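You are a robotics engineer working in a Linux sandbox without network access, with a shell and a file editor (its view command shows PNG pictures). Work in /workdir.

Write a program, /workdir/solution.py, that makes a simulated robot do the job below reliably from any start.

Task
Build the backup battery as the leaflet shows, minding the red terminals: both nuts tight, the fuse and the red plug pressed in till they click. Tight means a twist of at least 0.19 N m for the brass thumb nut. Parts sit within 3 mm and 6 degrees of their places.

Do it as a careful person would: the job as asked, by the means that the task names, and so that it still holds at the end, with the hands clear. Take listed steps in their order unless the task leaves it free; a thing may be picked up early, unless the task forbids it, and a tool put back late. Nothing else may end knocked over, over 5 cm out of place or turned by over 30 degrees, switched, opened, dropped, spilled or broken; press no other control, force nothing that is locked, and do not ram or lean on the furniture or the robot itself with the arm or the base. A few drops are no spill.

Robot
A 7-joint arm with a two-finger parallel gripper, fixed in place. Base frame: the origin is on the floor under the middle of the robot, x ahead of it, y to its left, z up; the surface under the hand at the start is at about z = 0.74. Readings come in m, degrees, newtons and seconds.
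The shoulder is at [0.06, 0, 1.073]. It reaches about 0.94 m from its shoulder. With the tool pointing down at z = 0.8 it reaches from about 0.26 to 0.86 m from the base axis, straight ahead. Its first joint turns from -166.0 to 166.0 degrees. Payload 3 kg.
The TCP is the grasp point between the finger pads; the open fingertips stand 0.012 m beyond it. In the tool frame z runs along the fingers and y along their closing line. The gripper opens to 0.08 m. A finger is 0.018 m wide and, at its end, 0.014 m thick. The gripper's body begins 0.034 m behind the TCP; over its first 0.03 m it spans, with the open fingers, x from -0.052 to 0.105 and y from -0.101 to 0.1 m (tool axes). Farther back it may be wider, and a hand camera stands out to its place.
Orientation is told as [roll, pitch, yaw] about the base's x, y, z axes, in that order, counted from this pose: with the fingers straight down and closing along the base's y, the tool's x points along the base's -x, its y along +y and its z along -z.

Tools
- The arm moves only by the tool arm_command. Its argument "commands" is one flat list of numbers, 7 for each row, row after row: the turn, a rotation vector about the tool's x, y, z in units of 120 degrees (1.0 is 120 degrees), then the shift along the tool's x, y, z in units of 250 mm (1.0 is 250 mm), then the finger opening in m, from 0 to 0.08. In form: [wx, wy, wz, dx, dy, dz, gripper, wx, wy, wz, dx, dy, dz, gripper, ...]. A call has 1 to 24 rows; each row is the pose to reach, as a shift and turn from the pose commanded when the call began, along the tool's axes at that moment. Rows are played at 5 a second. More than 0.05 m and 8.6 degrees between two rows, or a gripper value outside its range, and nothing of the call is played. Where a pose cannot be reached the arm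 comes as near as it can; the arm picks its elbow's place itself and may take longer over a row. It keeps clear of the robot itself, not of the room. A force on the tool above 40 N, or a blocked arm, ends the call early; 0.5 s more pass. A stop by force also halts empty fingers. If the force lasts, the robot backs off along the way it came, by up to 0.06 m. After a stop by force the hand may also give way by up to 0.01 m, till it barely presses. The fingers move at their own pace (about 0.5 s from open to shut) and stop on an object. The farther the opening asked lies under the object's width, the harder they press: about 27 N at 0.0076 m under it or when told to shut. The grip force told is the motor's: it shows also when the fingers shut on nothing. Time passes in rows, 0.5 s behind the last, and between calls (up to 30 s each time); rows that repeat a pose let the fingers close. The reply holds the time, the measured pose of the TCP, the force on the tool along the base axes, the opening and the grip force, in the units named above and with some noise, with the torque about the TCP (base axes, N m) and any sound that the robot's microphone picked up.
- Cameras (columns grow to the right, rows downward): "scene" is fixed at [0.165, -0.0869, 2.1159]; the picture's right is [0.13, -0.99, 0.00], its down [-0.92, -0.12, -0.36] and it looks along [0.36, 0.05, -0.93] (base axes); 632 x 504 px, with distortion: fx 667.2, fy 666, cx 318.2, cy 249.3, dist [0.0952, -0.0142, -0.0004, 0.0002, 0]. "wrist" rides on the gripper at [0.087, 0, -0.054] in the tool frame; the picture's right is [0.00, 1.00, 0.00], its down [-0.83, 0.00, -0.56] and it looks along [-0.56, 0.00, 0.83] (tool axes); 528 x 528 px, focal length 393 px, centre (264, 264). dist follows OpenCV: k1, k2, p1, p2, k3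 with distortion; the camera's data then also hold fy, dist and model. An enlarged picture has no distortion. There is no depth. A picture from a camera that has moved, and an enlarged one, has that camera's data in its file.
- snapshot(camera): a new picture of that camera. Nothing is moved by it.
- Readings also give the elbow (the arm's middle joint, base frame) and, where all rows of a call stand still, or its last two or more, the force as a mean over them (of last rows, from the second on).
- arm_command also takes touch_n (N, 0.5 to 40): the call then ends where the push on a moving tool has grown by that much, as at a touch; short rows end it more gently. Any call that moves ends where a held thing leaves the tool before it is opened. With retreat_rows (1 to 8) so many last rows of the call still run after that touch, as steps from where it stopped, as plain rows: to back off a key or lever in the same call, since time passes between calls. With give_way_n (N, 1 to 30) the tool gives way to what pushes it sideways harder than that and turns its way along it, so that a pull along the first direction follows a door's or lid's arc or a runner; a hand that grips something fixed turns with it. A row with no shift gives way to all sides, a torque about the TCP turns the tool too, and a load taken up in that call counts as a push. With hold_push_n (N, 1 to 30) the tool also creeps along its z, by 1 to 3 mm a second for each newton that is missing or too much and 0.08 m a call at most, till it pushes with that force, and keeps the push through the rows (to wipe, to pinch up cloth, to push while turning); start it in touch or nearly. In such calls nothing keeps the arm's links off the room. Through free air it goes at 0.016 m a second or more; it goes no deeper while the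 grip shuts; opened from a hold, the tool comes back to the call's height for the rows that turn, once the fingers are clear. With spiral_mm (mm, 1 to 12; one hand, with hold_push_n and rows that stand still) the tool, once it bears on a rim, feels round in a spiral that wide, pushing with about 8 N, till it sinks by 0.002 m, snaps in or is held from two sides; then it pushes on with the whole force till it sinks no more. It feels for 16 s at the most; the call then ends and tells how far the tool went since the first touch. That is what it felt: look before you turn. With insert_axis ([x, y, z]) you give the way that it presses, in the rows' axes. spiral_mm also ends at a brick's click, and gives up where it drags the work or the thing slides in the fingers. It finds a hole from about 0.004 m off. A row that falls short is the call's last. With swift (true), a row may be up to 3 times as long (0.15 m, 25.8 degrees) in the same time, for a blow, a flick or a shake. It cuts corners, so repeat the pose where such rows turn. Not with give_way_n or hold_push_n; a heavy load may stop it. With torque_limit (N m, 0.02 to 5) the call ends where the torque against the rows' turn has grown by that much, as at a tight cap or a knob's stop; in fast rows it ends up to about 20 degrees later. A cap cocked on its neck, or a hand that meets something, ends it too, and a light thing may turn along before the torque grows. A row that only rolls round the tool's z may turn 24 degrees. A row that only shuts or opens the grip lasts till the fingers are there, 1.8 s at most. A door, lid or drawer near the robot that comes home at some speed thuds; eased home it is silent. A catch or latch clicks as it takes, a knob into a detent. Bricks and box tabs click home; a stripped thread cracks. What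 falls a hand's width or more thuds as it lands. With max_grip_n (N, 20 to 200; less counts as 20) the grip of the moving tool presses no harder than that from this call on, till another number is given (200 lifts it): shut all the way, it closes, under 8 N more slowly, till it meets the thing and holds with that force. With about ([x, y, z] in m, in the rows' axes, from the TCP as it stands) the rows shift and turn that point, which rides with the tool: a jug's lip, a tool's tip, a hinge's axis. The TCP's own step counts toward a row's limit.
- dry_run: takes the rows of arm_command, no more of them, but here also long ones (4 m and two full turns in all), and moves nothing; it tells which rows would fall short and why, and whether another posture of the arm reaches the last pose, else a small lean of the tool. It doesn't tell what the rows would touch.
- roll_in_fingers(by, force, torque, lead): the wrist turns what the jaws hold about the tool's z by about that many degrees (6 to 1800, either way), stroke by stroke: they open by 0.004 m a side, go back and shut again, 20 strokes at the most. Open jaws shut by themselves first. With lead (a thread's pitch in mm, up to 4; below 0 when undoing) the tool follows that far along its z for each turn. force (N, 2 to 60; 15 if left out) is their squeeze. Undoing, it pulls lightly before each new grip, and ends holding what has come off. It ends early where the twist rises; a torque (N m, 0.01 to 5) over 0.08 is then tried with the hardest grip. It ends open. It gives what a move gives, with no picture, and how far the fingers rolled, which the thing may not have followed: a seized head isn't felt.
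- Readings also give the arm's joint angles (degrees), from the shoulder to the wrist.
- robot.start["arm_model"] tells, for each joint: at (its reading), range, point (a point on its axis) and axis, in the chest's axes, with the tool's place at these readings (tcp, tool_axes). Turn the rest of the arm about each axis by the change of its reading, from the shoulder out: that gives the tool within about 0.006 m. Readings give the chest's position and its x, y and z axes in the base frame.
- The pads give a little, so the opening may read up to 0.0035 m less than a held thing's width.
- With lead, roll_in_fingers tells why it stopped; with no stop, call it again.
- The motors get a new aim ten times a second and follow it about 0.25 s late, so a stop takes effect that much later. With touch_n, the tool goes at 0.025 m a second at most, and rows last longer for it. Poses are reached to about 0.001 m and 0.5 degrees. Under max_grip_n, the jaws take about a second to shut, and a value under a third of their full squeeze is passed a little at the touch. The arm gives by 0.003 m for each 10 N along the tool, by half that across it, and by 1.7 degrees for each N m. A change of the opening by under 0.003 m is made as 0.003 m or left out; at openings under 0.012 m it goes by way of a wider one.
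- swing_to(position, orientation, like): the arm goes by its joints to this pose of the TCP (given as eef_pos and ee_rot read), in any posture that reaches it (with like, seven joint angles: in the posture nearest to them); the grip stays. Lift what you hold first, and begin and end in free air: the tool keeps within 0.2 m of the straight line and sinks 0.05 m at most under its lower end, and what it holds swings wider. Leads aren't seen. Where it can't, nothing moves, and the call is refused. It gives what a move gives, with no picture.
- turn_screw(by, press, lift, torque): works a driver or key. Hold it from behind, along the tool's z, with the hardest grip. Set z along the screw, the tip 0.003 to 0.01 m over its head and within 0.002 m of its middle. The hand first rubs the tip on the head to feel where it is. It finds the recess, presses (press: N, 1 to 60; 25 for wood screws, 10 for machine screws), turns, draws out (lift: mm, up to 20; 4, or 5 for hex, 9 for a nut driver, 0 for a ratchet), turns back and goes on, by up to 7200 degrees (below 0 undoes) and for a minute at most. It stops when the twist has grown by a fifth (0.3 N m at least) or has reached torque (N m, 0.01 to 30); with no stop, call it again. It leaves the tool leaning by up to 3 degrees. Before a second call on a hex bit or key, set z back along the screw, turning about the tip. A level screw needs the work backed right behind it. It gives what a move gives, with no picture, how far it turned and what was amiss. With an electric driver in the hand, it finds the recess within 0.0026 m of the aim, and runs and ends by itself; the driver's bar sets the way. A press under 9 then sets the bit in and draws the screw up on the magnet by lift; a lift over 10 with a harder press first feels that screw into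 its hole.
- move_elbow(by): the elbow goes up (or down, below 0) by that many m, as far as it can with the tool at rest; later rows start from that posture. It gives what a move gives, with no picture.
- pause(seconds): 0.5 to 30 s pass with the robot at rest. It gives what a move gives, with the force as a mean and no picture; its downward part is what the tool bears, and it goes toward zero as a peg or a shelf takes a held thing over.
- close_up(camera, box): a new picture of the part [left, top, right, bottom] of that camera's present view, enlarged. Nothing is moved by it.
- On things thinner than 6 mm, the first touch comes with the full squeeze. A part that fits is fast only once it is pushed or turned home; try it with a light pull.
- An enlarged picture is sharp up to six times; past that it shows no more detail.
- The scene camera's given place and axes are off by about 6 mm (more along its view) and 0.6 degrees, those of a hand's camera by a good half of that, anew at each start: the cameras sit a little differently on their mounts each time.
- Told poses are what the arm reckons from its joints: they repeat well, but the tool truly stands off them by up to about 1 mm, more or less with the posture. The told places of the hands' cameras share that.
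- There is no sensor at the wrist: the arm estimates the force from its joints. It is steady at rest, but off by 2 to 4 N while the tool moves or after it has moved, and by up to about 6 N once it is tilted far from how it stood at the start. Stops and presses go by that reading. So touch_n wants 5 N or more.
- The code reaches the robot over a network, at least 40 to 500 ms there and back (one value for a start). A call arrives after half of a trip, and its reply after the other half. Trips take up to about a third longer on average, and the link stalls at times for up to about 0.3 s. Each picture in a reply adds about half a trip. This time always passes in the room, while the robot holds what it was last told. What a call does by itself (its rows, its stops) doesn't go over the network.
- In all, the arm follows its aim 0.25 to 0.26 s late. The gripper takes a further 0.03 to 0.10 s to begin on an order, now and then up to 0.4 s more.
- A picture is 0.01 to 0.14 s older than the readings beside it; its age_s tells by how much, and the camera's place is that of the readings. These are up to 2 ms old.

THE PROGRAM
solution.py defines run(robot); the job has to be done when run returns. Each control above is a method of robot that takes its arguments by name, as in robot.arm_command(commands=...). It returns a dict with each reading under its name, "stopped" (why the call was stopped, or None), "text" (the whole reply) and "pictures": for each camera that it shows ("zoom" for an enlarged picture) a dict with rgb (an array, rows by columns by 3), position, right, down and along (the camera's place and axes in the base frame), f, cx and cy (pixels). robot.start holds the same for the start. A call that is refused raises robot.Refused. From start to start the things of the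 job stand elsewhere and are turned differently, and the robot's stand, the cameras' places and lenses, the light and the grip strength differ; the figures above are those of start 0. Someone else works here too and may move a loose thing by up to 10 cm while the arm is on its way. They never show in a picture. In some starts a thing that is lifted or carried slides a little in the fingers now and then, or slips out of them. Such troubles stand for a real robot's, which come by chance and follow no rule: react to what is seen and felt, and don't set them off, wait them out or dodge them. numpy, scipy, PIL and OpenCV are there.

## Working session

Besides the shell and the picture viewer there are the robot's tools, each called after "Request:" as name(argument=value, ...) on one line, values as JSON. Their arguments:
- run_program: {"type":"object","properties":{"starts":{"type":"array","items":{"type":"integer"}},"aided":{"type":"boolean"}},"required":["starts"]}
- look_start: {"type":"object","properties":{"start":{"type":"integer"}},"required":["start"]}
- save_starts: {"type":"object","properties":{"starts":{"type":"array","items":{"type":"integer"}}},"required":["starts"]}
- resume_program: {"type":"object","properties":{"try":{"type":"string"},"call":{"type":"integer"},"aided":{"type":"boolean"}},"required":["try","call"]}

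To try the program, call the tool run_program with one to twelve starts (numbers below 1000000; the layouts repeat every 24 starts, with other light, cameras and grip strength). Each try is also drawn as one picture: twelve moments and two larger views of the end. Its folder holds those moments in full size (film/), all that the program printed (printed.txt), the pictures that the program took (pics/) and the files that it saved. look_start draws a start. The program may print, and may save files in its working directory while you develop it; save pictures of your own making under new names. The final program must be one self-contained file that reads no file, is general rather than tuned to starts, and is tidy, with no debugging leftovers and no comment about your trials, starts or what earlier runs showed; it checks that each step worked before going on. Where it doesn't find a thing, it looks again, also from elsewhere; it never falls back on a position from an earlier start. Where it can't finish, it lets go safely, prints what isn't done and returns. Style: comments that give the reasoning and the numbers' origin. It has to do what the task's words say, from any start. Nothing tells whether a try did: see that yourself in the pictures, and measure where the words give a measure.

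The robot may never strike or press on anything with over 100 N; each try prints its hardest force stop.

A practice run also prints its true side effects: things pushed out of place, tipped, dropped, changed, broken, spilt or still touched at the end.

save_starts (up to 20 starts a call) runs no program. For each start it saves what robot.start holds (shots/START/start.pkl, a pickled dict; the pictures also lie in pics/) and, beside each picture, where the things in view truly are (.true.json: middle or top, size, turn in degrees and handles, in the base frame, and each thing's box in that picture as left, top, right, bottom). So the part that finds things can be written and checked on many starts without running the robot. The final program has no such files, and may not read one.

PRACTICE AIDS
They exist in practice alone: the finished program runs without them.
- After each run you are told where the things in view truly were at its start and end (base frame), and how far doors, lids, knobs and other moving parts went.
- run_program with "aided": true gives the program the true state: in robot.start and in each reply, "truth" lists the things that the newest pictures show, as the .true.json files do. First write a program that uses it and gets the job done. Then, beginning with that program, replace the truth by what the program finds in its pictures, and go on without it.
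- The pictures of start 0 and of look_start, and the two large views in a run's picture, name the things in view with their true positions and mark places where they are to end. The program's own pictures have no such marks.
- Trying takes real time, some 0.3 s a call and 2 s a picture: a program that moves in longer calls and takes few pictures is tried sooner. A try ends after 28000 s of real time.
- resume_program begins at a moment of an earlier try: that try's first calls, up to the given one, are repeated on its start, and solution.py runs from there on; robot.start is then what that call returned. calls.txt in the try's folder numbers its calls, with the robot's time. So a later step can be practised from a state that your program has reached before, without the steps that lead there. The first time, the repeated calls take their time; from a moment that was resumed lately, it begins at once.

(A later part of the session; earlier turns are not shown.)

```bash
cd /workdir && cat src/j_job.py
```

```text
# ---------------------------------------------------------------- the job

class Job:
    TRIES = 20  # grips and setbacks for one part
    # Where a part is aimed at, try after try (mm): the seats leave 0.5 to 1 mm a side, and chamfers as much again.
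    AIMS = [(0, 0), (0, 0), (0.9, 0), (-0.9, 0), (0, 1.1), (0, -1.1)]

    def __init__(self, robot):
        self.arm = Arm(robot)
        self.bench = Bench(self.arm)
        self.planner = Planner(self.bench)
        self.done = 0  # the number of the last seat whose step is finished
        self.studied = False  # whether the parts for which there is no plan have just been looked at closely
        self.slid = np.zeros(3)  # how far the battery has been slid to make room
        self.goal = self.arm.T  # the tool pose at which a part is to be taken or left next

    # ---- taking and leaving

    def approach(self, part, grip):
        """Hover over the place where the part is to be gripped."""
        self.goal = part.T @ grip.poses[0]
        posture = Station(self.bench, part, part.T, grip).postures[0]
        self.arm.set_jaws(max(grip.widths[0] + 14 * MM, 0.05))
        self.bench.travel(pose(p=way_up(self.goal) * HOVER) @ self.goal, posture)

    def descend(self, part, grip):
        """Go down to the part from the hovering place, with the jaws as wide as there is room for."""
        arm, bench = self.arm, self.bench
        tool, width = part.T @ grip.poses[0], grip.widths[0]
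        if np.isinf(Station(bench, part, part.T, grip, room=0.5 * MM).costs[0]) or gap(arm.T, tool)[1] > 20:
            raise Setback(f"the {part.name} lies otherwise than it seemed")
        way = way_up(tool)
        openings = [ajar(width) + extra * MM * bool(width) for extra in (0, 3, 6, 10)]
        gaps = [clearance(tool, hand(o), bench.things, way * HOVER, 3 * MM)[0] for o in openings]
        arm.set_jaws(max(o for o, g in zip(openings, gaps) if g >= gaps[0] - 0.1 * MM))
        bench.go(pose(p=way * 0.04) @ tool)
        if part not in bench.trusted and not bench.outlined(part, bench.look(part.corners, wide=False)):
            bench.trusted.append(part)
            part.views = []
            bench.go(pose(p=way * HOVER) @ tool)
            raise Setback(f"the {part.name} seems to have been moved")
        part.tried.append(grip.poses[0])
        if not (arm.feel(pose(p=way * 0.006) @ tool) and arm.feel(tool)):
            arm.move(pose(p=way * HOVER) @ tool)
            bench.recover(part)
            bench.review(part.middle)
            raise Setback(f"the fingers met something on the way to the {part.name}")
        if part.corners[:, 2].max() < TABLE + 6 * MM:  # for a thin part the fingers bear on the table with some 3 N
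            arm.move(shift(z=-min(finger.lift for finger in fingers(tool, width)) - 1 * MM) @ tool)
        return tool

    def seize(self, part, grip):
        arm, width = self.arm, grip.widths[0]
        tool = self.descend(part, grip)
        arm.roll([0] * 2, [min(arm.asked, ajar(width - 2 * MM))] * 2)  # with little run-up the pads meet it gently
        arm.set_jaws(0)
        if not max(0.5 * MM, 0.5 * width - 2 * MM) < arm.opening < width + 2 * MM:
            self.unhand(max(width, arm.opening))
            self.bench.recover(part)
            raise Setback(f"the grip on the {part.name} failed")
        return tool

    def unhand(self, width):
        arm = self.arm
        arm.set_jaws(ajar(width))
        tool, way = arm.aim, way_up(arm.aim)
        arm.feel(pose(p=way * 0.025) @ tool)
        self.bench.go(pose(p=way * HOVER) @ tool)

    def take(self, part, grip):
        arm, bench = self.arm, self.bench
        self.approach(part, grip)
        bench.inspect(part)
        tool = self.seize(part, grip)
        bench.hold(part, inv(grip.poses[0]), min(grip.widths[0], arm.opening + 2 * MM))
        arm.feel(shift(z=0.02) @ tool)
        bench.check_hold()
        bench.go(pose(p=way_up(tool) * HOVER) @ tool)
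        bench.sight_load(bench.look(bench.load().corners, wide=False))

    def shove(self, part, grip, way):
        """Push a part over the table with the shut fingertips."""
        arm, bench = self.arm, self.bench
        self.approach(part, grip)
        bench.inspect(part)
        tool = self.descend(part, grip)
        arm.feel(shift(*way) @ arm.aim, force=15)
        gone = (arm.T - tool)[:3, 3] * (1, 1, 0)
        part.T = shift(*gone) @ part.T
        arm.feel(shift(*gone - 4 * MM * unit(way)) @ tool)
        self.unhand(0)
        arm.set_jaws(0.06)
        bench.recover(part)

    def slide(self, grip, way):
        """Slide the battery over the table."""
        arm, bench, frame = self.arm, self.bench, self.bench.built[0]
        self.approach(frame, grip)
        views = bench.look()
        bench.check_around(views[0])
        bench.sight_battery(views)
        bench.trusted.append(frame)
        tool, before = self.seize(frame, grip), frame.middle
        arm.feel(shift(*way) @ tool, force=25)
        bench.shift_battery(shift(*(arm.T - tool)[:2, 3]) @ frame.T)
        self.unhand(grip.widths[0])
        if bench.sight_battery(bench.look()) < 0.35:  # it may have lagged and turned
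            bench.recover(frame)
        self.slid += (frame.middle - before) * (1, 1, 0)

    def slide_back(self):
        """Nothing may end over 5 cm out of its place; 4 cm leave some for what the nuts' strokes drag."""
        for share in (1, 0.7, 1, 0.7):
            grip = np.linalg.norm(self.slid) > 0.04 and self.planner.slide_grip(-share * self.slid)
            try:
                if grip:
                    self.slide(grip, -share * self.slid)
            except Setback as setback:
                print(f"the battery: {setback}")

    def let_go(self):
        self.bench.check_hold()
        part = self.bench.release()
        self.unhand(self.bench.width)
        return part

    def carry_to(self, station):
        """Bring the load over the station and see that, as it is held by then, the hand has room there."""
        bench = self.bench
        self.goal = station.T @ inv(bench.in_hand)
        bench.travel(shift(z=station.rise) @ self.goal, station.postures[0])
        views = bench.look(np.vstack([bench.load().corners, bench.held.at(station.T).corners]))
        bench.sight_load(views)
        bench.check_around(views[0])
        if not self.planner.recheck(station):
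            raise Setback(f"the {bench.held.name} has shifted in the fingers")
        return views

    def put_down(self, station):
        arm, bench = self.arm, self.bench
        self.carry_to(station)
        bench.go(shift(z=0.035) @ station.T @ inv(bench.in_hand))
        if station.in_holder:
            return self.stand_up(station)
        if arm.feel(shift(z=0.004) @ station.T @ inv(bench.in_hand)):
            arm.feel(station.T @ inv(bench.in_hand))
        part = self.let_go()
        if gap(station.T, station.rest.T)[1] > 1:
            bench.recover(part)

    def set_aside(self):
        """Lower the load onto a bare spot till it or the fingers touch, however it may be held."""
        arm, bench = self.arm, self.bench
        tools = self.planner.bare_spots(bench.held)[0] @ pose(turn(np.arange(8)[:, None] * np.pi / 4 * UP) @ DOWN, 0.15 * UP)
        postures, reached = arm.kin.postures(tools)
        k = (np.abs(postures - arm.q).max(1) + 1000 * ~reached).argmin()
        bench.travel(tools[k], postures[k])
        arm.feel(shift(z=(TIP + 2) * MM - 0.15) @ tools[k])
        return self.let_go()

    def stand_up(self, station):
        """From just over the holder, drop the load into its slot."""
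        arm, bench, holder = self.arm, self.bench, self.bench.named("holder")[0]
        local, sunk = inv(holder.T) @ station.T, inv(holder.T) @ station.rest.T

        def tool(up):
            return shift(z=up) @ holder.T @ local @ inv(bench.in_hand)

        for up in (0.014, 0.009):
            views = bench.look(np.vstack([bench.load().corners, holder.corners]))
            bench.sight_load(views)
            if bench.sight_holder(views) < 0.3:
                bench.go(tool(HOVER))
                bench.recover(holder)
                raise Setback("the holder isn't where it was")
            arm.feel(tool(up))
        arm.feel(tool(0))
        bench.check_hold()
        if (arm.T - tool(0))[2, 3] > 3 * MM:
            bench.go(tool(HOVER))
            raise Setback("it won't go into the holder")
        self.let_go().T = holder.T @ sunk

    # ---- putting a part in

    def insert(self, station):
        """Lower the load into its seat and let go. Returns the part, or None if it won't go in."""
        arm, bench, seat, stop = self.arm, self.bench, station.seat, station.stop

        def goal(up, x=0.0, y=0.0):
            return nearest_twin(seat.name, seat_pose(seat, bench.built) @ shift(x, y, up), station.T)

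        def tool(*place):
            return goal(*place) @ inv(bench.in_hand)

        def lower(*places):
            """Tells whether the tool came within 2.5 mm of the last place's height."""
            arm.feel(*(tool(*place) for place in places))
            bench.check_hold()
            return (arm.T - tool(*places[-1]))[2, 3] < 2.5 * MM

        def sight():
            views = bench.look(np.vstack([bench.load().corners, bench.held.at(goal(seat.gate)).corners]))
            bench.sight_load(views)
            bench.sight_battery(views, seat.on)

        if bench.sight_battery(self.carry_to(station), seat.on) < 0.2:
            bench.recover(bench.built[0])
            raise Setback("the battery isn't where it was")
        past = (PILLAR_TOP - FLOOR - 10) * MM
        by_pillar = [(past + 0.06, seat.aside), (past, seat.aside), (past - 0.03, seat.aside / 3)]
        arm.snapped = False
        if lower(*by_pillar * bool(seat.aside), (seat.gate + 0.012,)):
            for x, y in np.array(self.AIMS) * MM:
                sight()
                for _ in range(4):  # the arm lands better after a move than it corrects at rest
                    lower((seat.gate + 0.005, x, y))
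                    lower((seat.gate + 0.0015, x, y))
                    if np.linalg.norm((bench.load().T - goal(0, x, y))[:2, 3]) < 0.3 * MM:
                        break
                if (lower((max(seat.gate - 0.005, stop), x, y))
                        and (seat.gate < 0.02 or lower((stop + 0.005,))) and lower((stop,))):
                    if seat.gate < 0.02:  # a small part may have swivelled in the fingers instead of going in
                        bench.sight_load(bench.look(bench.load().corners, wide=False))
                    if self.sits(bench.load(), seat, stop):
                        if seat in SEATS[-2:] and arm.T[2, 2] < -0.9:  # loose, it may tip; an upright grip can push
                            self.push_home(arm.aim, stop + 2 * MM)
                        part = self.let_go()
                        part.T = shift(z=seat.stop - stop) @ part.T
                        return part
                bench.go(shift(z=max(0, (goal(seat.gate + 0.008) - bench.load().T)[2, 3])) @ arm.T)
        bench.go(shift(z=(goal(station.rise + stop) - bench.load().T)[2, 3]) @ arm.T)

    def sits(self, part, seat, stop=0.0):
        """Whether the part is in its seat, or at most stop over it, well within the task's 3 mm and 6 degrees."""
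        local = inv(seat_pose(seat, self.bench.built)) @ part.T
        skew = gap(np.eye(4), nearest_twin(part.name, local, np.eye(4)))[1]
        x, y, z = apply(local, part.shape.centre) - apply(nearest_twin(part.name, np.eye(4), local), part.shape.centre)
        return np.hypot(x, y) < 2.8 * MM and -3 * MM < z < stop + 2.8 * MM and skew < 5

    def verify(self, part, seat, stop=0.0):
        """See that the part sits, from where the hand is or else from other sides."""
        bench, views, left = self.bench, [], part.T

        def fit(start):
            part.T = start
            return adjust([part], views, bench.things, (2, 1), (2, 2, 2, 1.5, 1.5, 2)), part.T

        for attempt in range(3):
            if attempt:
                bench.vantage(part.middle, 0.22, views)
            views = bench.look(part.corners)
            starts = [left, nearest_twin(part.name, shift(z=stop) @ seat_pose(seat, bench.built), left)]
            part.T = max(map(fit, starts), key=lambda result: result[0])[1]
            bench.sight_battery(views, seat.on)
            edges = adjust([part], views, bench.things, (1, 0.5), (1, 1, 1, 1, 1, 1))
            bench.paint(views, part)
            orient(part, views)
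            if edges > 0.4 and bench.shows(part, views)[0] > 0.1 and self.sits(part, seat, stop):
                part.T = nearest_twin(part.name, part.T, seat_pose(seat, bench.built))
                return True
        part.T = left
        return False

    def choose(self, seat):
        """A plan for the next grip. Empty if, for want of one, something else was done that may help."""
        bench, planner = self.bench, self.planner
        parts = [part for part in bench.named(seat.name) if part not in bench.built]
        if not parts:
            views = bench.scour()
            bench.paint(views)
            bench.take_stock(views)
            return ()
        # One that has fallen onto the battery would be in the way of the others.
        astray = [part for part in parts if (np.abs(apply(inv(bench.built[0].T), part.middle)[:2]) < (0.09, 0.045)).all()]
        plan = astray and planner.plan(astray, seat) or planner.plan(parts, seat)
        if plan or not self.studied:
            self.studied = not plan
            for part in parts * self.studied:  # from afar it may have been seen wrongly
                bench.recover(part)
            return plan
        self.studied = False
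        plan = planner.clearing(parts, seat)
        if plan:
            return plan
        push = planner.seat_open(parts[0], seat) and planner.shoving(parts)
        if push:
            self.shove(*push)
        else:
            self.slide(*planner.make_room(parts, seat))
        return ()

    def place(self, seat):
        """Get a part into the seat, by way of the table where no one grip does for both ends of the way."""
        bench, planner = self.bench, self.planner
        station, regrip, bumps = None, False, [self.arm.bumps]
        for _ in range(self.TRIES):
            try:
                if self.arm.bumps > bumps[-1]:  # something isn't as it was thought to be
                    bumps.append(self.arm.bumps)
                    if len(bumps) > 4:
                        break
                    bench.review(self.arm.T[:3, 3] * (1, 1, 0) + (TABLE + 0.04) * UP)
                if not bench.held:
                    plan = self.choose(seat)
                    if not plan:
                        continue
                    part, grip, station = plan
                    self.take(part, grip)
                    regrip = grip.costs[0] >= Grips.MAKESHIFT
                if bench.load_edges < 0.3:  # there is no telling how it is held
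                    station, regrip = None, True
                station = station and planner.recheck(station) or planner.replan(seat, regrip)
                if not station:
                    bench.recover(self.set_aside())
                    continue
                if not station.seat:
                    self.put_down(station)
                    continue
                part = self.insert(station)
                regrip = True
                if not part:
                    raise Setback("it won't go in")
                if not self.verify(part, station.seat, seat.stop):
                    bench.recover(part)
                    raise Setback("it doesn't sit right")
                if station.seat is seat:
                    bench.built.append(part)
                    return part
            except Setback as setback:
                print(f"{seat.label}: {setback}")
                bench.mishaps.append(self.goal)
                station = None
        raise Setback(f"{seat.label} isn't in its place")

    # ---- making a part fast

    def hover_over(self, part, turns, height):
        """Go over the part with the tool upright, where it can roll through the turns (degrees from
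        the frame's y to the closing line) at this height over the part's foot. Returns the tool's axes at 0."""
        bench, kin = self.bench, self.arm.kin
        choices = []
        for half in (0, 180):
            R = rz(heading(bench.built[0].T[:3, 0]) + half) @ DOWN
            tools = np.array([pose(rz(a) @ R, part.T[:3, 3] + (height + up) * UP) for up in (0.04, 0) for a in turns])
            q = kin.postures(tools[0])[0][0]
            postures, reached = kin.solve(tools, q)
            room = min(clearance(tools, hand(0.03), bench.obstacles(*bench.built)).min(), bench.arm_room(postures).min())
            if reached.all() and room > 2 * MM:
                choices.append((min(kin.room(postures).min(), 30) + room / MM - np.abs(q - self.arm.q).max() / 30, R, q))
        if not choices:
            raise Setback(f"the hand can't stand upright over the {part.name}")
        _, R, q = max(choices, key=lambda choice: choice[0])
        bench.travel(pose(rz(turns[0]) @ R, part.T[:3, 3] + (height + 0.04) * UP), q)
        return R

    def screw(self, nut, seat):
        """Run the nut down and tighten it. The strokes keep within 35 degrees of the frame's y, where the
        fingers clear the sockets, and their tips stay 8 mm over the nut's foot, above the terminals' caps."""
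        arm, bench = self.arm, self.bench
        free, high, low = 30 * MM, (8 + TIP) * MM, (3 + TIP) * MM

        def tool(angle, height):
            return pose(rz(angle) @ R, nut.T[:3, 3] + height * UP)

        def sight():
            """Follow the nut, and the battery that the strokes drag along. Returns the way left to go."""
            views, before = bench.look(nut.corners, wide=False), nut.T
            if adjust([nut], views, bench.things, (3, 1.5, 0.8, 0.5), (0.5, 0.5, 0.01, 1.5, 1.5, 3)) < 0.35:
                nut.T = before
                raise Setback("the nut can't be made out")
            after, nut.T = nut.T, before
            bench.shift_battery(shift(*(after - before)[:2, 3]) @ bench.built[0].T)
            nut.T = after
            return (nut.T - seat_pose(seat, bench.built))[2, 3]

        arm.set_jaws(free)
        R = self.hover_over(nut, (35, -35), high)
        bench.sight_battery(bench.look(nut.corners))
        left, stalls = sight(), 0
        if not (arm.feel(tool(35, high + 0.012)) and arm.feel(tool(35, high))):
            raise Setback("the fingers met something on the way to the nut")
        while left > 0.6 * MM:  # the height is seen to a millimetre or two; the twist tells the rest
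            for _ in range(min(6, int(left / MM / LEAD * 360 / 70) + 1)):
                # Rows of 23 degrees, and a rest at each end because the arm lags behind the jaws.
                bench.go(tool(35, high))
                if stalls:  # the thread hasn't caught: bear on it with some 5 N
                    arm.set_jaws(0)
                    arm.move(tool(35, high - 1.5 * MM))
                if not arm.roll([0, 0, 23, 46, 70, 70, 70, 70, 46, 23, 0], [0] * 7 + [free] * 4):
                    raise Setback(f"a stroke was stopped: {arm.state['stopped']}")
                nut.T = shift(z=-LEAD * MM * 70 / 360) @ nut.T
            before, left = left, sight()
            stalls = stalls + 1 if before - left < 0.35 * MM else 0
            if stalls and left < 3 * MM:
                break
            if stalls > 2:
                raise Setback("the nut doesn't run down")
        # The pads hold best with the whole knurl between them; that low, they have to keep to the side
        # away from the cap. The twist is felt to about 0.1 N m only, so it has to pass 0.22 N m in four of
        # five strokes, and each of them goes on while the pads slip, which they do at about 0.3 N m.
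        start, tight = 30 * (seat.T[0, 3] < 0), []
        while sum(tight[-5:]) < 4:
            if len(tight) == 32:
                raise Setback("the nut doesn't get tight")
            bench.go(tool(start, high))
            if len(tight) % 4 == 0:
                sight()
            arm.feel(tool(start, low))
            arm.set_jaws(0)
            tight.append(not arm.roll(range(5, 31, 5), torque_limit=0.22))
            if tight[-1]:
                arm.roll(np.linspace(0, gap(arm.T, tool(start - 30, low))[1], 5)[1:])
            arm.set_jaws(free)
        arm.feel(shift(z=0.025) @ arm.aim)

    def push_home(self, tool, travel):
        """Push down from the tool pose, 1.5 mm (5 N) more at a time, till the catch is heard. Catches take
        25 N at the most, so one that has borne 31 N in silence was home already. Returns the way gone."""
        arm, unloaded = self.arm, self.arm.state["wrist_force"][2]
        for depth in np.arange(0, 20, 1.5) * MM:
            moved = arm.play(arm.aim, [shift(z=-depth) @ tool])
            gone = (tool - arm.T)[2, 3]
            if not moved or arm.snapped or gone > travel or arm.state["wrist_force"][2] - unloaded > 31:
                break
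        arm.play(arm.aim, [shift(z=1 * MM - gone) @ tool])
        return gone

    def press(self, part):
        """Press the part home with the shut fingertips."""
        arm = self.arm
        top = part.shape.corners[:, 2].max() + TIP * MM
        arm.set_jaws(0)
        tool = pose(self.hover_over(part, (0,), top), part.T[:3, 3] + top * UP)
        arm.feel(shift(z=0.012) @ tool)
        arm.feel(shift(z=0.003) @ tool)
        part.T = shift(z=-self.push_home(tool, 0.012)) @ part.T
        self.bench.go(shift(z=0.05) @ tool)
        arm.set_jaws(0.05)

    def fasten(self, part, seat):
        for _ in range(3):
            try:
                if part.name == "nut":
                    self.screw(part, seat)
                elif not self.arm.snapped:
                    self.press(part)
                if self.verify(part, seat):
                    return
                self.arm.snapped = False
            except Setback as setback:
                print(f"{seat.label}: {setback}")
                self.arm.set_jaws(0.032)
                self.arm.move(shift(z=0.04) @ self.arm.T)
        raise Setback(f"{seat.label} isn't fast")

    # ---- from first to last

    def build(self):
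        self.bench.survey()
        for seat in SEATS[self.done + 1:]:
            part = self.place(seat)
            if seat.stop:
                self.fasten(part, seat)
            self.done += 1
            self.slide_back()

    def withdraw(self):
        """Put down what is still held, if need be right where it is, and take the hand away."""
        arm, bench = self.arm, self.bench
        try:
            if bench.held:
                self.set_aside()
        except Setback:
            if bench.held:
                arm.feel(shift(z=-bench.load().lift) @ arm.T)
                self.let_go()
        arm.move(*bench.loft(arm.T, arm.q, 0.28)[:2])


def run(robot):
    job = Job(robot)
    for stage in (job.build, job.withdraw):
        try:
            stage()
        except Setback as setback:
            print(f"Given up: {setback}.")
    missing = [seat.label for seat in SEATS[job.done + 1:]]
    print(f"Not done: {', '.join(missing)}." if missing else "The battery is built.")
```

```bash
cd /workdir && cat src/h_bench.py
```

```text
# ---------------------------------------------------------------- what stands where

class Bench:
    """The things on the table, kept up to date from the hand camera, and the ways between them."""

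    def __init__(self, arm):
        self.arm, self.optics, self.rng = arm, Optics(), np.random.default_rng(0)
        self.things = []  # all but the held one
        self.built = []  # those of them that make up the battery so far, the frame first
        self.held = self.in_hand = None
        self.width = 0.0  # of the held part between the pads
        self.load_edges = 1.0  # the share of its edges that were last found
        self.trusted = []  # things that seemed gone since the last grip, but were found in their places
        self.mishaps = []  # the tool poses that were aimed at when something went amiss
        pictures = arm.robot.start["pictures"]
        self.lens = View(pictures["wrist"], self.optics)
        self.camera = inv(arm.T) @ self.lens.told
        # The fixed camera is aimed at the work, so it tells in which direction to look.
        eye, along = (np.array(pictures["scene"][key], float) for key in ("position", "along"))
        self.ahead = pose(rz(heading(eye + along * (TABLE - eye[2]) / along[2])))
        self.places = apply(self.ahead, np.stack(np.meshgrid(
            np.arange(0.15, 1.1, 0.007), np.arange(-0.7, 0.7, 0.007), [TABLE], indexing="ij"), -1)[:, :, 0])
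        self.margin = None  # how far inside the table's edge the places lie

    def named(self, name):
        return [thing for thing in self.things if thing.name == name]

    def obstacles(self, *ignored):
        return [TABLE_TOP] + [thing for thing in self.things if thing not in ignored]

    def place_of(self, point):
        """The index of the place under the point."""
        distances = np.linalg.norm(self.places - point, axis=2)
        return np.unravel_index(distances.argmin(), distances.shape)

    def distance_to(self, thing):
        """From each of the places to the thing's footprint."""
        sides = ConvexHull(thing.corners[:, :2]).equations
        return (self.places[..., :2] @ sides[:, :2].T + sides[:, 2]).max(-1)

    def load(self):
        return self.held.at(self.arm.T @ self.in_hand)

    def carried(self):
        return hand(self.arm.opening) + ([self.held.at(self.in_hand)] if self.held else [])

    def arm_room(self, postures):
        """For each posture, the least gap that the wrist and the forearm leave."""
        _, points, axes = self.arm.kin.forward(postures)
        y, gaps = axes[:, 5], []
        for link, z in ((WRIST, axes[:, 6]), (FOREARM, axes[:, 4])):
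            poses = pose(np.stack([np.cross(y, z), y, z], -1), points[:, 5])
            gaps.append(clearance(poses, [Thing("arm", link, np.eye(4))], self.obstacles()))
        return np.minimum(*gaps)

    # ---- getting about

    def loft(self, T, q, floor):
        """The way up from T till nothing hangs lower than floor over the table: straight up as far as
        the arm reaches, then drawn in toward the robot. Returns two poses and the last one's posture."""
        rise = max(0, TABLE + floor - min(apply(T, thing.corners)[:, 2].min() for thing in self.carried()))
        straight = pose(p=np.linspace(rise, 0, 12)[:, None] * UP) @ T
        drawn = pose(p=rise * UP - np.arange(0, 0.3, 0.02)[:, None] * unit(T[:3, 3] * (1, 1, 0))) @ T
        first = straight[self.arm.kin.solve(straight, q)[1].argmax()]
        postures, reached = self.arm.kin.solve(drawn, q, relax=0.2)
        return first, drawn[reached.argmax()], postures[reached.argmax()]

    def clear_between(self, *poses):
        poses = np.array(poses)
        return clearance(poses[:-1], self.carried(), self.obstacles(), np.diff(poses[:, :3, 3], axis=0)).min() > 0

    def travel(self, T, q):
        """Up, across by the joints, and down to T: as low as leaves 25 mm of room all the way."""
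        arm = self.arm
        distance, angle = gap(arm.T, T)
        if distance < 0.06 and angle < 15 and np.abs(arm.q - q).max() < 40 and self.clear_between(arm.T, T):
            return self.go(T)
        for floor, detour in ((0.13, 0), (0.19, 0), (0.25, 0), (0.25, 0.1), (0.3, 0.15)):
            (a0, a1, qa), (b0, b1, qb) = self.loft(arm.T, arm.q, floor), self.loft(T, q, floor)
            stops = [(b1, qb)]
            if detour:
                half = arm.kin.forward((qa + qb) / 2)[0][0]
                half[:3, 3] = unit(half[:3, 3] * (1, 1, 0)) * (0.62 - detour) + UP * max(a1[2, 3], b1[2, 3])
                postures, reached = arm.kin.solve(half, (qa + qb) / 2)
                stops = [(half, postures[0])] * int(reached[0]) + stops
            corners = [qa] + [posture for _, posture in stops]
            way = np.concatenate([np.linspace(*leg, 30) for leg in itertools.pairwise(corners)])
            room = min(clearance(arm.kin.forward(way)[0], self.carried(), self.obstacles()).min(), self.arm_room(way).min())
            if room < 25 * MM or not self.clear_between(b1, b0, T):
                continue
            if gap(arm.T, a1)[0] > 5 * MM:
                self.go(a0, a1)
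            swung = all(arm.swing(*stop) for stop in stops)
            self.check_hold()
            if swung:
                return self.go(b0, T)
        raise Setback("no free way")

    def go(self, *goals):
        done = self.arm.move(*goals)
        self.check_hold()
        if not done:
            raise Setback(f"stopped on the way: {self.arm.state['stopped']}")
        if np.greater(gap(self.arm.T, goals[-1]), (0.01, 5)).any():
            raise Setback("the arm fell short")

    def check_hold(self):
        """Fingers that have closed up have lost their part. It is looked for once it lies still."""
        if self.held and self.arm.opening < max(0.5 * MM, 0.3 * self.width):
            part = self.release()
            part.T = shift(z=-part.lift) @ part.T
            self.arm.set_jaws(0.06)
            self.recover(part)
            raise Setback(f"the {part.name} slipped out of the fingers")

    def hold(self, part, in_hand, width):
        self.things.remove(part)
        self.held, self.in_hand, self.width, self.load_edges = part, in_hand, width, 1.0
        self.trusted, part.views = [], []

    def release(self):
        """Count the held part among the things on the table again."""
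        part, part.T = self.held, self.arm.T @ self.in_hand
        self.things.append(part)
        self.held, self.arm.tip = None, np.zeros(3)
        return part

    # ---- taking pictures

    def look(self, *details, wide=True):
        """A picture from where the hand is, and enlarged ones round each of the sets of points."""
        T, robot, side = self.arm.T, self.arm.robot, self.lens.size[0]
        cover = fingers(T, self.arm.opening) + ([self.load()] if self.held else [])
        pictures = [robot.snapshot(camera="wrist")["pictures"]["wrist"]] if wide else []
        for points in details:
            uv = self.lens.pixels(apply(inv(T @ self.camera @ self.optics.mount), points)).clip(0, side)
            size = np.clip(np.ptp(uv, axis=0).max() * 1.1 + 30, side / 5, side)
            corner = np.clip((uv.min(0) + uv.max(0) - size) / 2, 0, side - size)
            if size < 0.8 * side or not pictures:
                box = np.r_[corner, corner + size].clip(0, side).tolist()
                pictures.append(robot.close_up(camera="wrist", box=box)["pictures"]["zoom"])
        return [View(picture, self.optics, cover) for picture in pictures]

    def in_sight(self, things, tools, load):
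        """For each tool pose, the share of the things' surface that is in the picture and not behind the load."""
        cameras = tools @ self.camera
        points = np.vstack([apply(thing.T, thing.shape.patches[0][::6]) for thing in things])
        rays = points - cameras[:, None, :3, 3]
        seen = self.lens.inside(self.lens.pixels(rays @ cameras[:, :3, :3]))
        i, j = np.nonzero(seen)
        seen[i, j] = load.shape.cast(apply(inv(load.T), cameras[i, :3, 3]), rays[i, j] @ load.T[:3, :3])[0] > 1
        return seen.mean(1)

    def vantage(self, point, distance, views=(), lowest=0.0):
        """Go where the camera has the point in plain sight, from another side than the views had."""
        R = np.array([rz(yaw) @ ry(lean) @ DOWN for yaw in range(0, 360, 20) for lean in (-12, 4, 20)] * 2)
        sight = self.camera[:3, :3] @ unit((0, -0.15, 1))  # above the picture's middle, clear of the fingers
        ranges = np.repeat((distance, distance + 0.07), len(R) // 2)
        eyes = point - R @ sight * ranges[:, None]
        poses = pose(R, eyes - R @ self.camera[:3, 3])
        q, usable = self.arm.kin.postures(poses)
        usable &= np.minimum(clearance(poses, self.carried(), self.obstacles()), self.arm_room(q)) > 28 * MM
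        usable &= poses[:, 2, 3] > TABLE + lowest
        if not usable.any():
            raise Setback("no place to look from")
        others = [thing for thing in self.things if np.linalg.norm(thing.middle - point) > 15 * MM]
        cost = np.abs(q - self.arm.q).max(1) / 200 + 10 * ranges + 1000 * ~usable
        for k in np.nonzero(usable)[0]:
            cost[k] += 4 * hidden(point + 12 * MM * DIRECTIONS[:100:8], eyes[k], others).mean()
            cost[k] -= min([angle_between(eyes[k] - point, view.eye - point) for view in views] + [50]) / 25
        self.travel(poses[cost.argmin()], q[cost.argmin()])

    def sweep(self, aside=0):
        """Pictures of the whole working area, on two arcs well above the leaflet's top (1 m)."""
        views = []
        for radius, height, lean, order in ((0.5, 1.17, 14, 1), (0.68, 1.14, 8, -1)):
            for azimuth in range(-40, 41, 20)[::order]:
                T = self.ahead @ pose(rz(azimuth + aside)) @ pose(ry(lean) @ DOWN, (radius, 0, height))
                q, reached = self.arm.kin.postures(T)
                if reached[0]:
                    self.travel(T, q[0])
                    views += self.look()
        return views

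    def circle(self, point, count, distance=0.36):
        """Pictures of the point's surroundings from so many sides."""
        views = []
        for _ in range(count):
            self.vantage(point, distance, views, lowest=0.2)
            views += self.look()
        return views

    def scour(self):
        """Pictures of the whole table from new places, and of what the battery hides from those."""
        return self.sweep(self.rng.uniform(-10, 10)) + self.circle(self.built[0].middle, 4, 0.4)

    # ---- finding things

    def paint(self, views, *ignored):
        for view in views:
            view.paint(thing for thing in self.things if thing not in ignored)

    def locate(self, thing, views, lead, rests, guesses=(), spreads=(3, 2, 1.2)):
        """Give the thing the best pose near the lead. Returns how well the colours (-1 to 1) and the
        edges (0 to 1) bear that out. The views have to be painted without it."""
        def fit(T):
            trial = thing.at(T)
            edges = settle(trial, views, [other for other in self.things if other is not thing], rests, spreads)
            score, area = (a[0] for a in agreement(thing.shape, trial.T[None], views))
            if thing.name in FACES and self.built and clearance(np.eye(4), [trial], self.built)[0] < -4 * MM:
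                score /= 3  # a loose part can't lie that deep in the battery
            return edges * score, score / (area + 1e-9), edges, trial.T

        poses = list(guesses)
        for T in search(thing.shape, views, lead, self.rng, rests):
            if len(poses) < 4 and all(np.greater(gap(nearest_twin(thing.name, T, other), other), (0.02, 40)).any()
                                      for other in poses):
                poses.append(T)
        fits = [fit(T) for T in poses]
        if thing.name == "nut":  # its colours tell little of which way up it is
            fits.append(fit(max(fits, key=lambda result: result[0])[3] @ OVERTURNED))
        _, colours, edges, thing.T = max(fits, key=lambda result: result[0])
        if orient(thing, views):
            _, colours, edges, thing.T = fit(thing.T)
        return colours, edges

    def seek(self, thing, views, rests):
        """Look for the thing anywhere on the table or on the battery. The views have to be painted."""
        ceiling = (0.4 * self.margin).clip(0, 0.06)  # higher up, the room would show past the table's edge
        if self.built:
            ceiling[self.distance_to(self.built[0]) < 0.01] = 0.2
        if thing.name == "battery":  # nobody moves it by more than 10 cm
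            ceiling[self.distance_to(self.built[0]) > 0.1] = 0
        heights = np.arange(0.007, ceiling.max(), 0.014)
        grid, finds = self.places[:, :, None] + heights[:, None] * UP, []
        best = list(leads(thing.shape, views, grid, heights < ceiling[..., None]))
        for lead in best[:6] + best[:2] * 4:  # the search goes by chance, so the best leads get more tries
            thing.views = nearest_views(views, lead, 4)
            colours, edges = self.locate(thing, thing.views, lead, rests)
            if colours > 0.2 and edges > 0.25:
                finds.append((colours * edges, thing.T, thing.views))
                if colours > 0.45 and edges > 0.38:
                    break
        if finds:
            _, thing.T, thing.views = max(finds, key=lambda find: find[0])
            for view in views:
                view.add(thing)
        return bool(finds)

    def gather(self, views, *names):
        for name in names:
            thing = Thing(name, SHAPES[name], np.eye(4))
            if self.seek(thing, views, RESTS[name]):
                self.things.append(thing)

    def survey(self):
        """Find everything. Large things come first, so that their pixels can't pass for small ones."""
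        views = []
        for aside in (0, 10, -10):
            views += self.sweep(aside)
            self.optics.white = white_of(views)
            leaflets = find_leaflet(views)
            self.things = list(leaflets)
            self.paint(views)
            self.margin = table_margin(views, self.places)
            self.gather(views, "frame")
            self.built = self.named("frame")
            if self.built and leaflets:
                break
        if not self.built:
            raise Setback("the frame is nowhere to be seen")
        views += self.circle(self.built[0].middle, 5, 0.3)
        self.calibrate(self.built, views)
        self.things[:len(leaflets)] = find_leaflet(views) or leaflets
        self.paint(views)
        self.gather(views, *["cell"] * 4)
        self.calibrate([thing for thing in self.things if thing.T[2, 2] > 0.99], views)
        # The dividers hide each other and their rack, so all four are looked for as one.
        pieces = [Thing("divider", SHAPES["divider"], T) for T in RACK_SLOTS] + [Thing("rack", SHAPES["rack"], np.eye(4))]
        whole = Thing("rack", joined(pieces, np.eye(4)), np.eye(4))
        if self.seek(whole, views, STANDING):
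            for piece in pieces:
                piece.T, piece.views = whole.T @ piece.T, list(whole.views)
            self.things += pieces
        self.take_stock(views)

    def take_stock(self, views):
        """Look in the painted views for whatever isn't accounted for."""
        for name, count in STOCK.items():
            self.gather(views, *[name] * (count - len(self.named(name))))

    def calibrate(self, things, views):
        """Fit the camera's mount: only with the right one do the things stand still from all sides."""
        for thing in things:
            thing.T = rested(thing, STANDING)[0]
        adjust(things, views, self.things, (4, 2.5, 1.5, 1, 0.7), ON_TABLE, calibrate=True)
        self.paint(views)
        for thing in things:
            orient(thing, views)

    # ---- keeping up to date

    def shows(self, thing, views):
        """How well the painted views' colours bear the thing out (-1 to 1), and the share of it that they see."""
        score, area = (a[0] for a in agreement(thing.shape, thing.T[None], views, rivals=0))
        return score / (area + 1e-9), area / np.median(thing.shape.patches[2].sum(1))

    def outlined(self, thing, views):
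        """Whether the thing's edges are where they should be; they show even where glare washes its colour out."""
        others = [other for other in self.things if other is not thing]
        return adjust([thing.at(thing.T)], views, others, (1.5, 1), (1, 1, 1, 1, 1, 1)) > 0.35

    def recover(self, thing):
        """Find a thing that isn't where it was: look round its old place, then everywhere."""
        sought = self.built if thing in self.built else [thing]
        if thing in self.built:
            thing = Thing("battery", joined(self.built, self.built[0].T), self.built[0].T)
        for everywhere in (False, True):
            views = self.scour() if everywhere else self.circle(thing.middle, 3)
            self.paint(views, *sought)
            if self.seek(thing, views, RESTS.get(thing.name, STANDING)):
                if thing.name == "battery":
                    self.shift_battery(thing.T)
                return
        if thing.name != "battery":
            self.things.remove(thing)
        raise Setback(f"a {thing.name} is nowhere to be seen")

    def shift_battery(self, T):
        change = T @ inv(self.built[0].T)
        for thing in self.built:
            thing.T = change @ thing.T

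    @contextmanager
    def supposing(self, way):
        """For planning: the battery as if it had been slid along the way."""
        T = self.built[0].T
        self.shift_battery(shift(*way) @ T)
        yield
        self.shift_battery(T)

    def check_around(self, view, *ignored):
        """Someone may have moved things: whatever the view should show and doesn't is looked for."""
        self.paint([view])
        for thing in self.things:
            if thing.name != "leaflet" and thing not in self.built[1:] + self.trusted + list(ignored):
                (colours, seen), old = self.shows(thing, [view]), thing.middle
                if seen > 0.4 and colours < 0 and not self.outlined(thing, [view]):
                    self.trusted.append(thing)
                    self.recover(thing)
                    raise Setback(f"a {thing.name} lies {np.linalg.norm(thing.middle - old):.3f} m from where it was")

    def review(self, point):
        """After a bump: see whether all round the point stands where it is thought to."""
        self.trusted, views = [], self.circle(point, 3)
        if np.linalg.norm(point - self.built[0].middle) < 0.25 and self.sight_battery(views) < 0.3:
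            self.recover(self.built[0])
        for view in views:
            self.check_around(view)

    def inspect(self, part):
        """Fit a loose part closely from where the hand hovers."""
        views, old = self.look(part.corners), part.T
        self.check_around(views[0], part)
        self.paint(views + part.views, part)
        edges = settle(part, views, self.things, RESTS[part.name], (4, 2, 1))
        if edges < 0.5 and self.shows(part, views)[0] < 0.15:
            part.T = old
            self.recover(part)
            raise Setback(f"the {part.name} isn't where it was")
        part.views = views + (part.views[:3] if gap(old, part.T)[0] < 4 * MM else [])
        edges = self.locate(part, part.views, part.middle, RESTS[part.name], [part.T], (2, 1.2, 0.7))[1]
        if edges < 0.33 and part not in self.trusted:
            self.trusted.append(part)
            self.recover(part)
            raise Setback(f"the {part.name} can't be made out from there")
        part.T = nearest_twin(part.name, part.T, old)

    def sight_load(self, views):
        """Fit the held part in the fingers. The pads square it up, but it may slide and swivel on them:
        unless it shows as well as before and in the same place, it is sought from other poses too."""
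        T, load = self.arm.T, views[0].cover[2]

        def fit(start, *coarse):
            trial = load.at(start)
            if coarse:
                adjust([trial], views, self.things, coarse, (1.5, 8, 2, 5, 0.8, 5), T[:3, :3])
            return adjust([trial], views, self.things, (1.5, 0.8, 0.5), (1, 2, 1.5, 1.5, 0.6, 1.5), T[:3, :3]), trial.T

        for view in views:
            view.cover.remove(load)
        self.paint(views)
        edges, found = fit(load.T)
        fits = [fit(found @ OVERTURNED, 3, 2)] if load.name == "nut" else []
        if edges < 0.93 * self.load_edges or gap(found, load.T)[0] > 1.5 * MM:
            fits += [fit(shift(z=-drop * MM) @ load.T) for drop in range(3, 19, 3)] + [fit(load.T, 3, 2)]
            fits += [fit(start, 3, 2) for start in search_held(load, views, T, self.rng)[:3]]
        _, edges, found = max([(1.06 * edges, edges, found)] + [(e, e, at) for e, at in fits], key=lambda result: result[0])
        self.load_edges, load.T = edges, found if edges > 0.3 else load.T
        self.in_hand = inv(T) @ load.T
        self.arm.tip = self.in_hand[:3, 3]
        for view in views:
            view.cover.append(load)

    def sight_holder(self, views):
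        """Fit the holder, which only its slots tell end from end. Returns the share of its edges that were found."""
        holder = self.named("holder")[0]
        others = [thing for thing in self.things if thing is not holder]
        ways = [holder.at(rested(holder, STANDING)[0] @ pose(rz(spin))) for spin in (0, 180)]
        edges = [adjust([way], views, others, (3, 1.5, 0.8, 0.5), (0.1, 0.1, 3, 3, 3, 0.5)) for way in ways]
        turned = edges[1] > 1.1 * edges[0]
        holder.T = ways[turned].T
        if turned:
            raise Setback("the holder stands the other way round")
        return edges[0]

    def sight_battery(self, views, closely=()):
        """Fit all that is built as one piece, then the parts with these numbers by themselves. The slack
        in height and tilt takes up the arm's own error in this posture, so that the fit is true as seen
        from the hand. Only where the edges don't bear out a small shift is a larger one tried."""
        frame, flat = self.built[0], rested(self.built[0], STANDING)[0]
        fits = []
        for spreads, slack in (((1.5, 0.8, 0.5), (0.1, 0.1, 0.4, 1, 1, 0.6)), ((5, 3, 1.5, 0.8, 0.5), ON_TABLE)):
            self.shift_battery(flat)
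            fits.append((adjust(self.built, views, self.things, spreads, slack), frame.T))
            if fits[0][0] > 0.42:
                break
        edges, T = fits[-1] if fits[-1][0] > max(1.2 * fits[0][0], 0.35) else fits[0]
        self.shift_battery(T if edges > 0.2 else flat)
        for k in set(closely) - {0}:
            adjust([self.built[k]], views, self.things, (1, 0.6, 0.4), (0.3, 0.3, 0.7, 0.6, 0.6, 0.3))
        return edges
```

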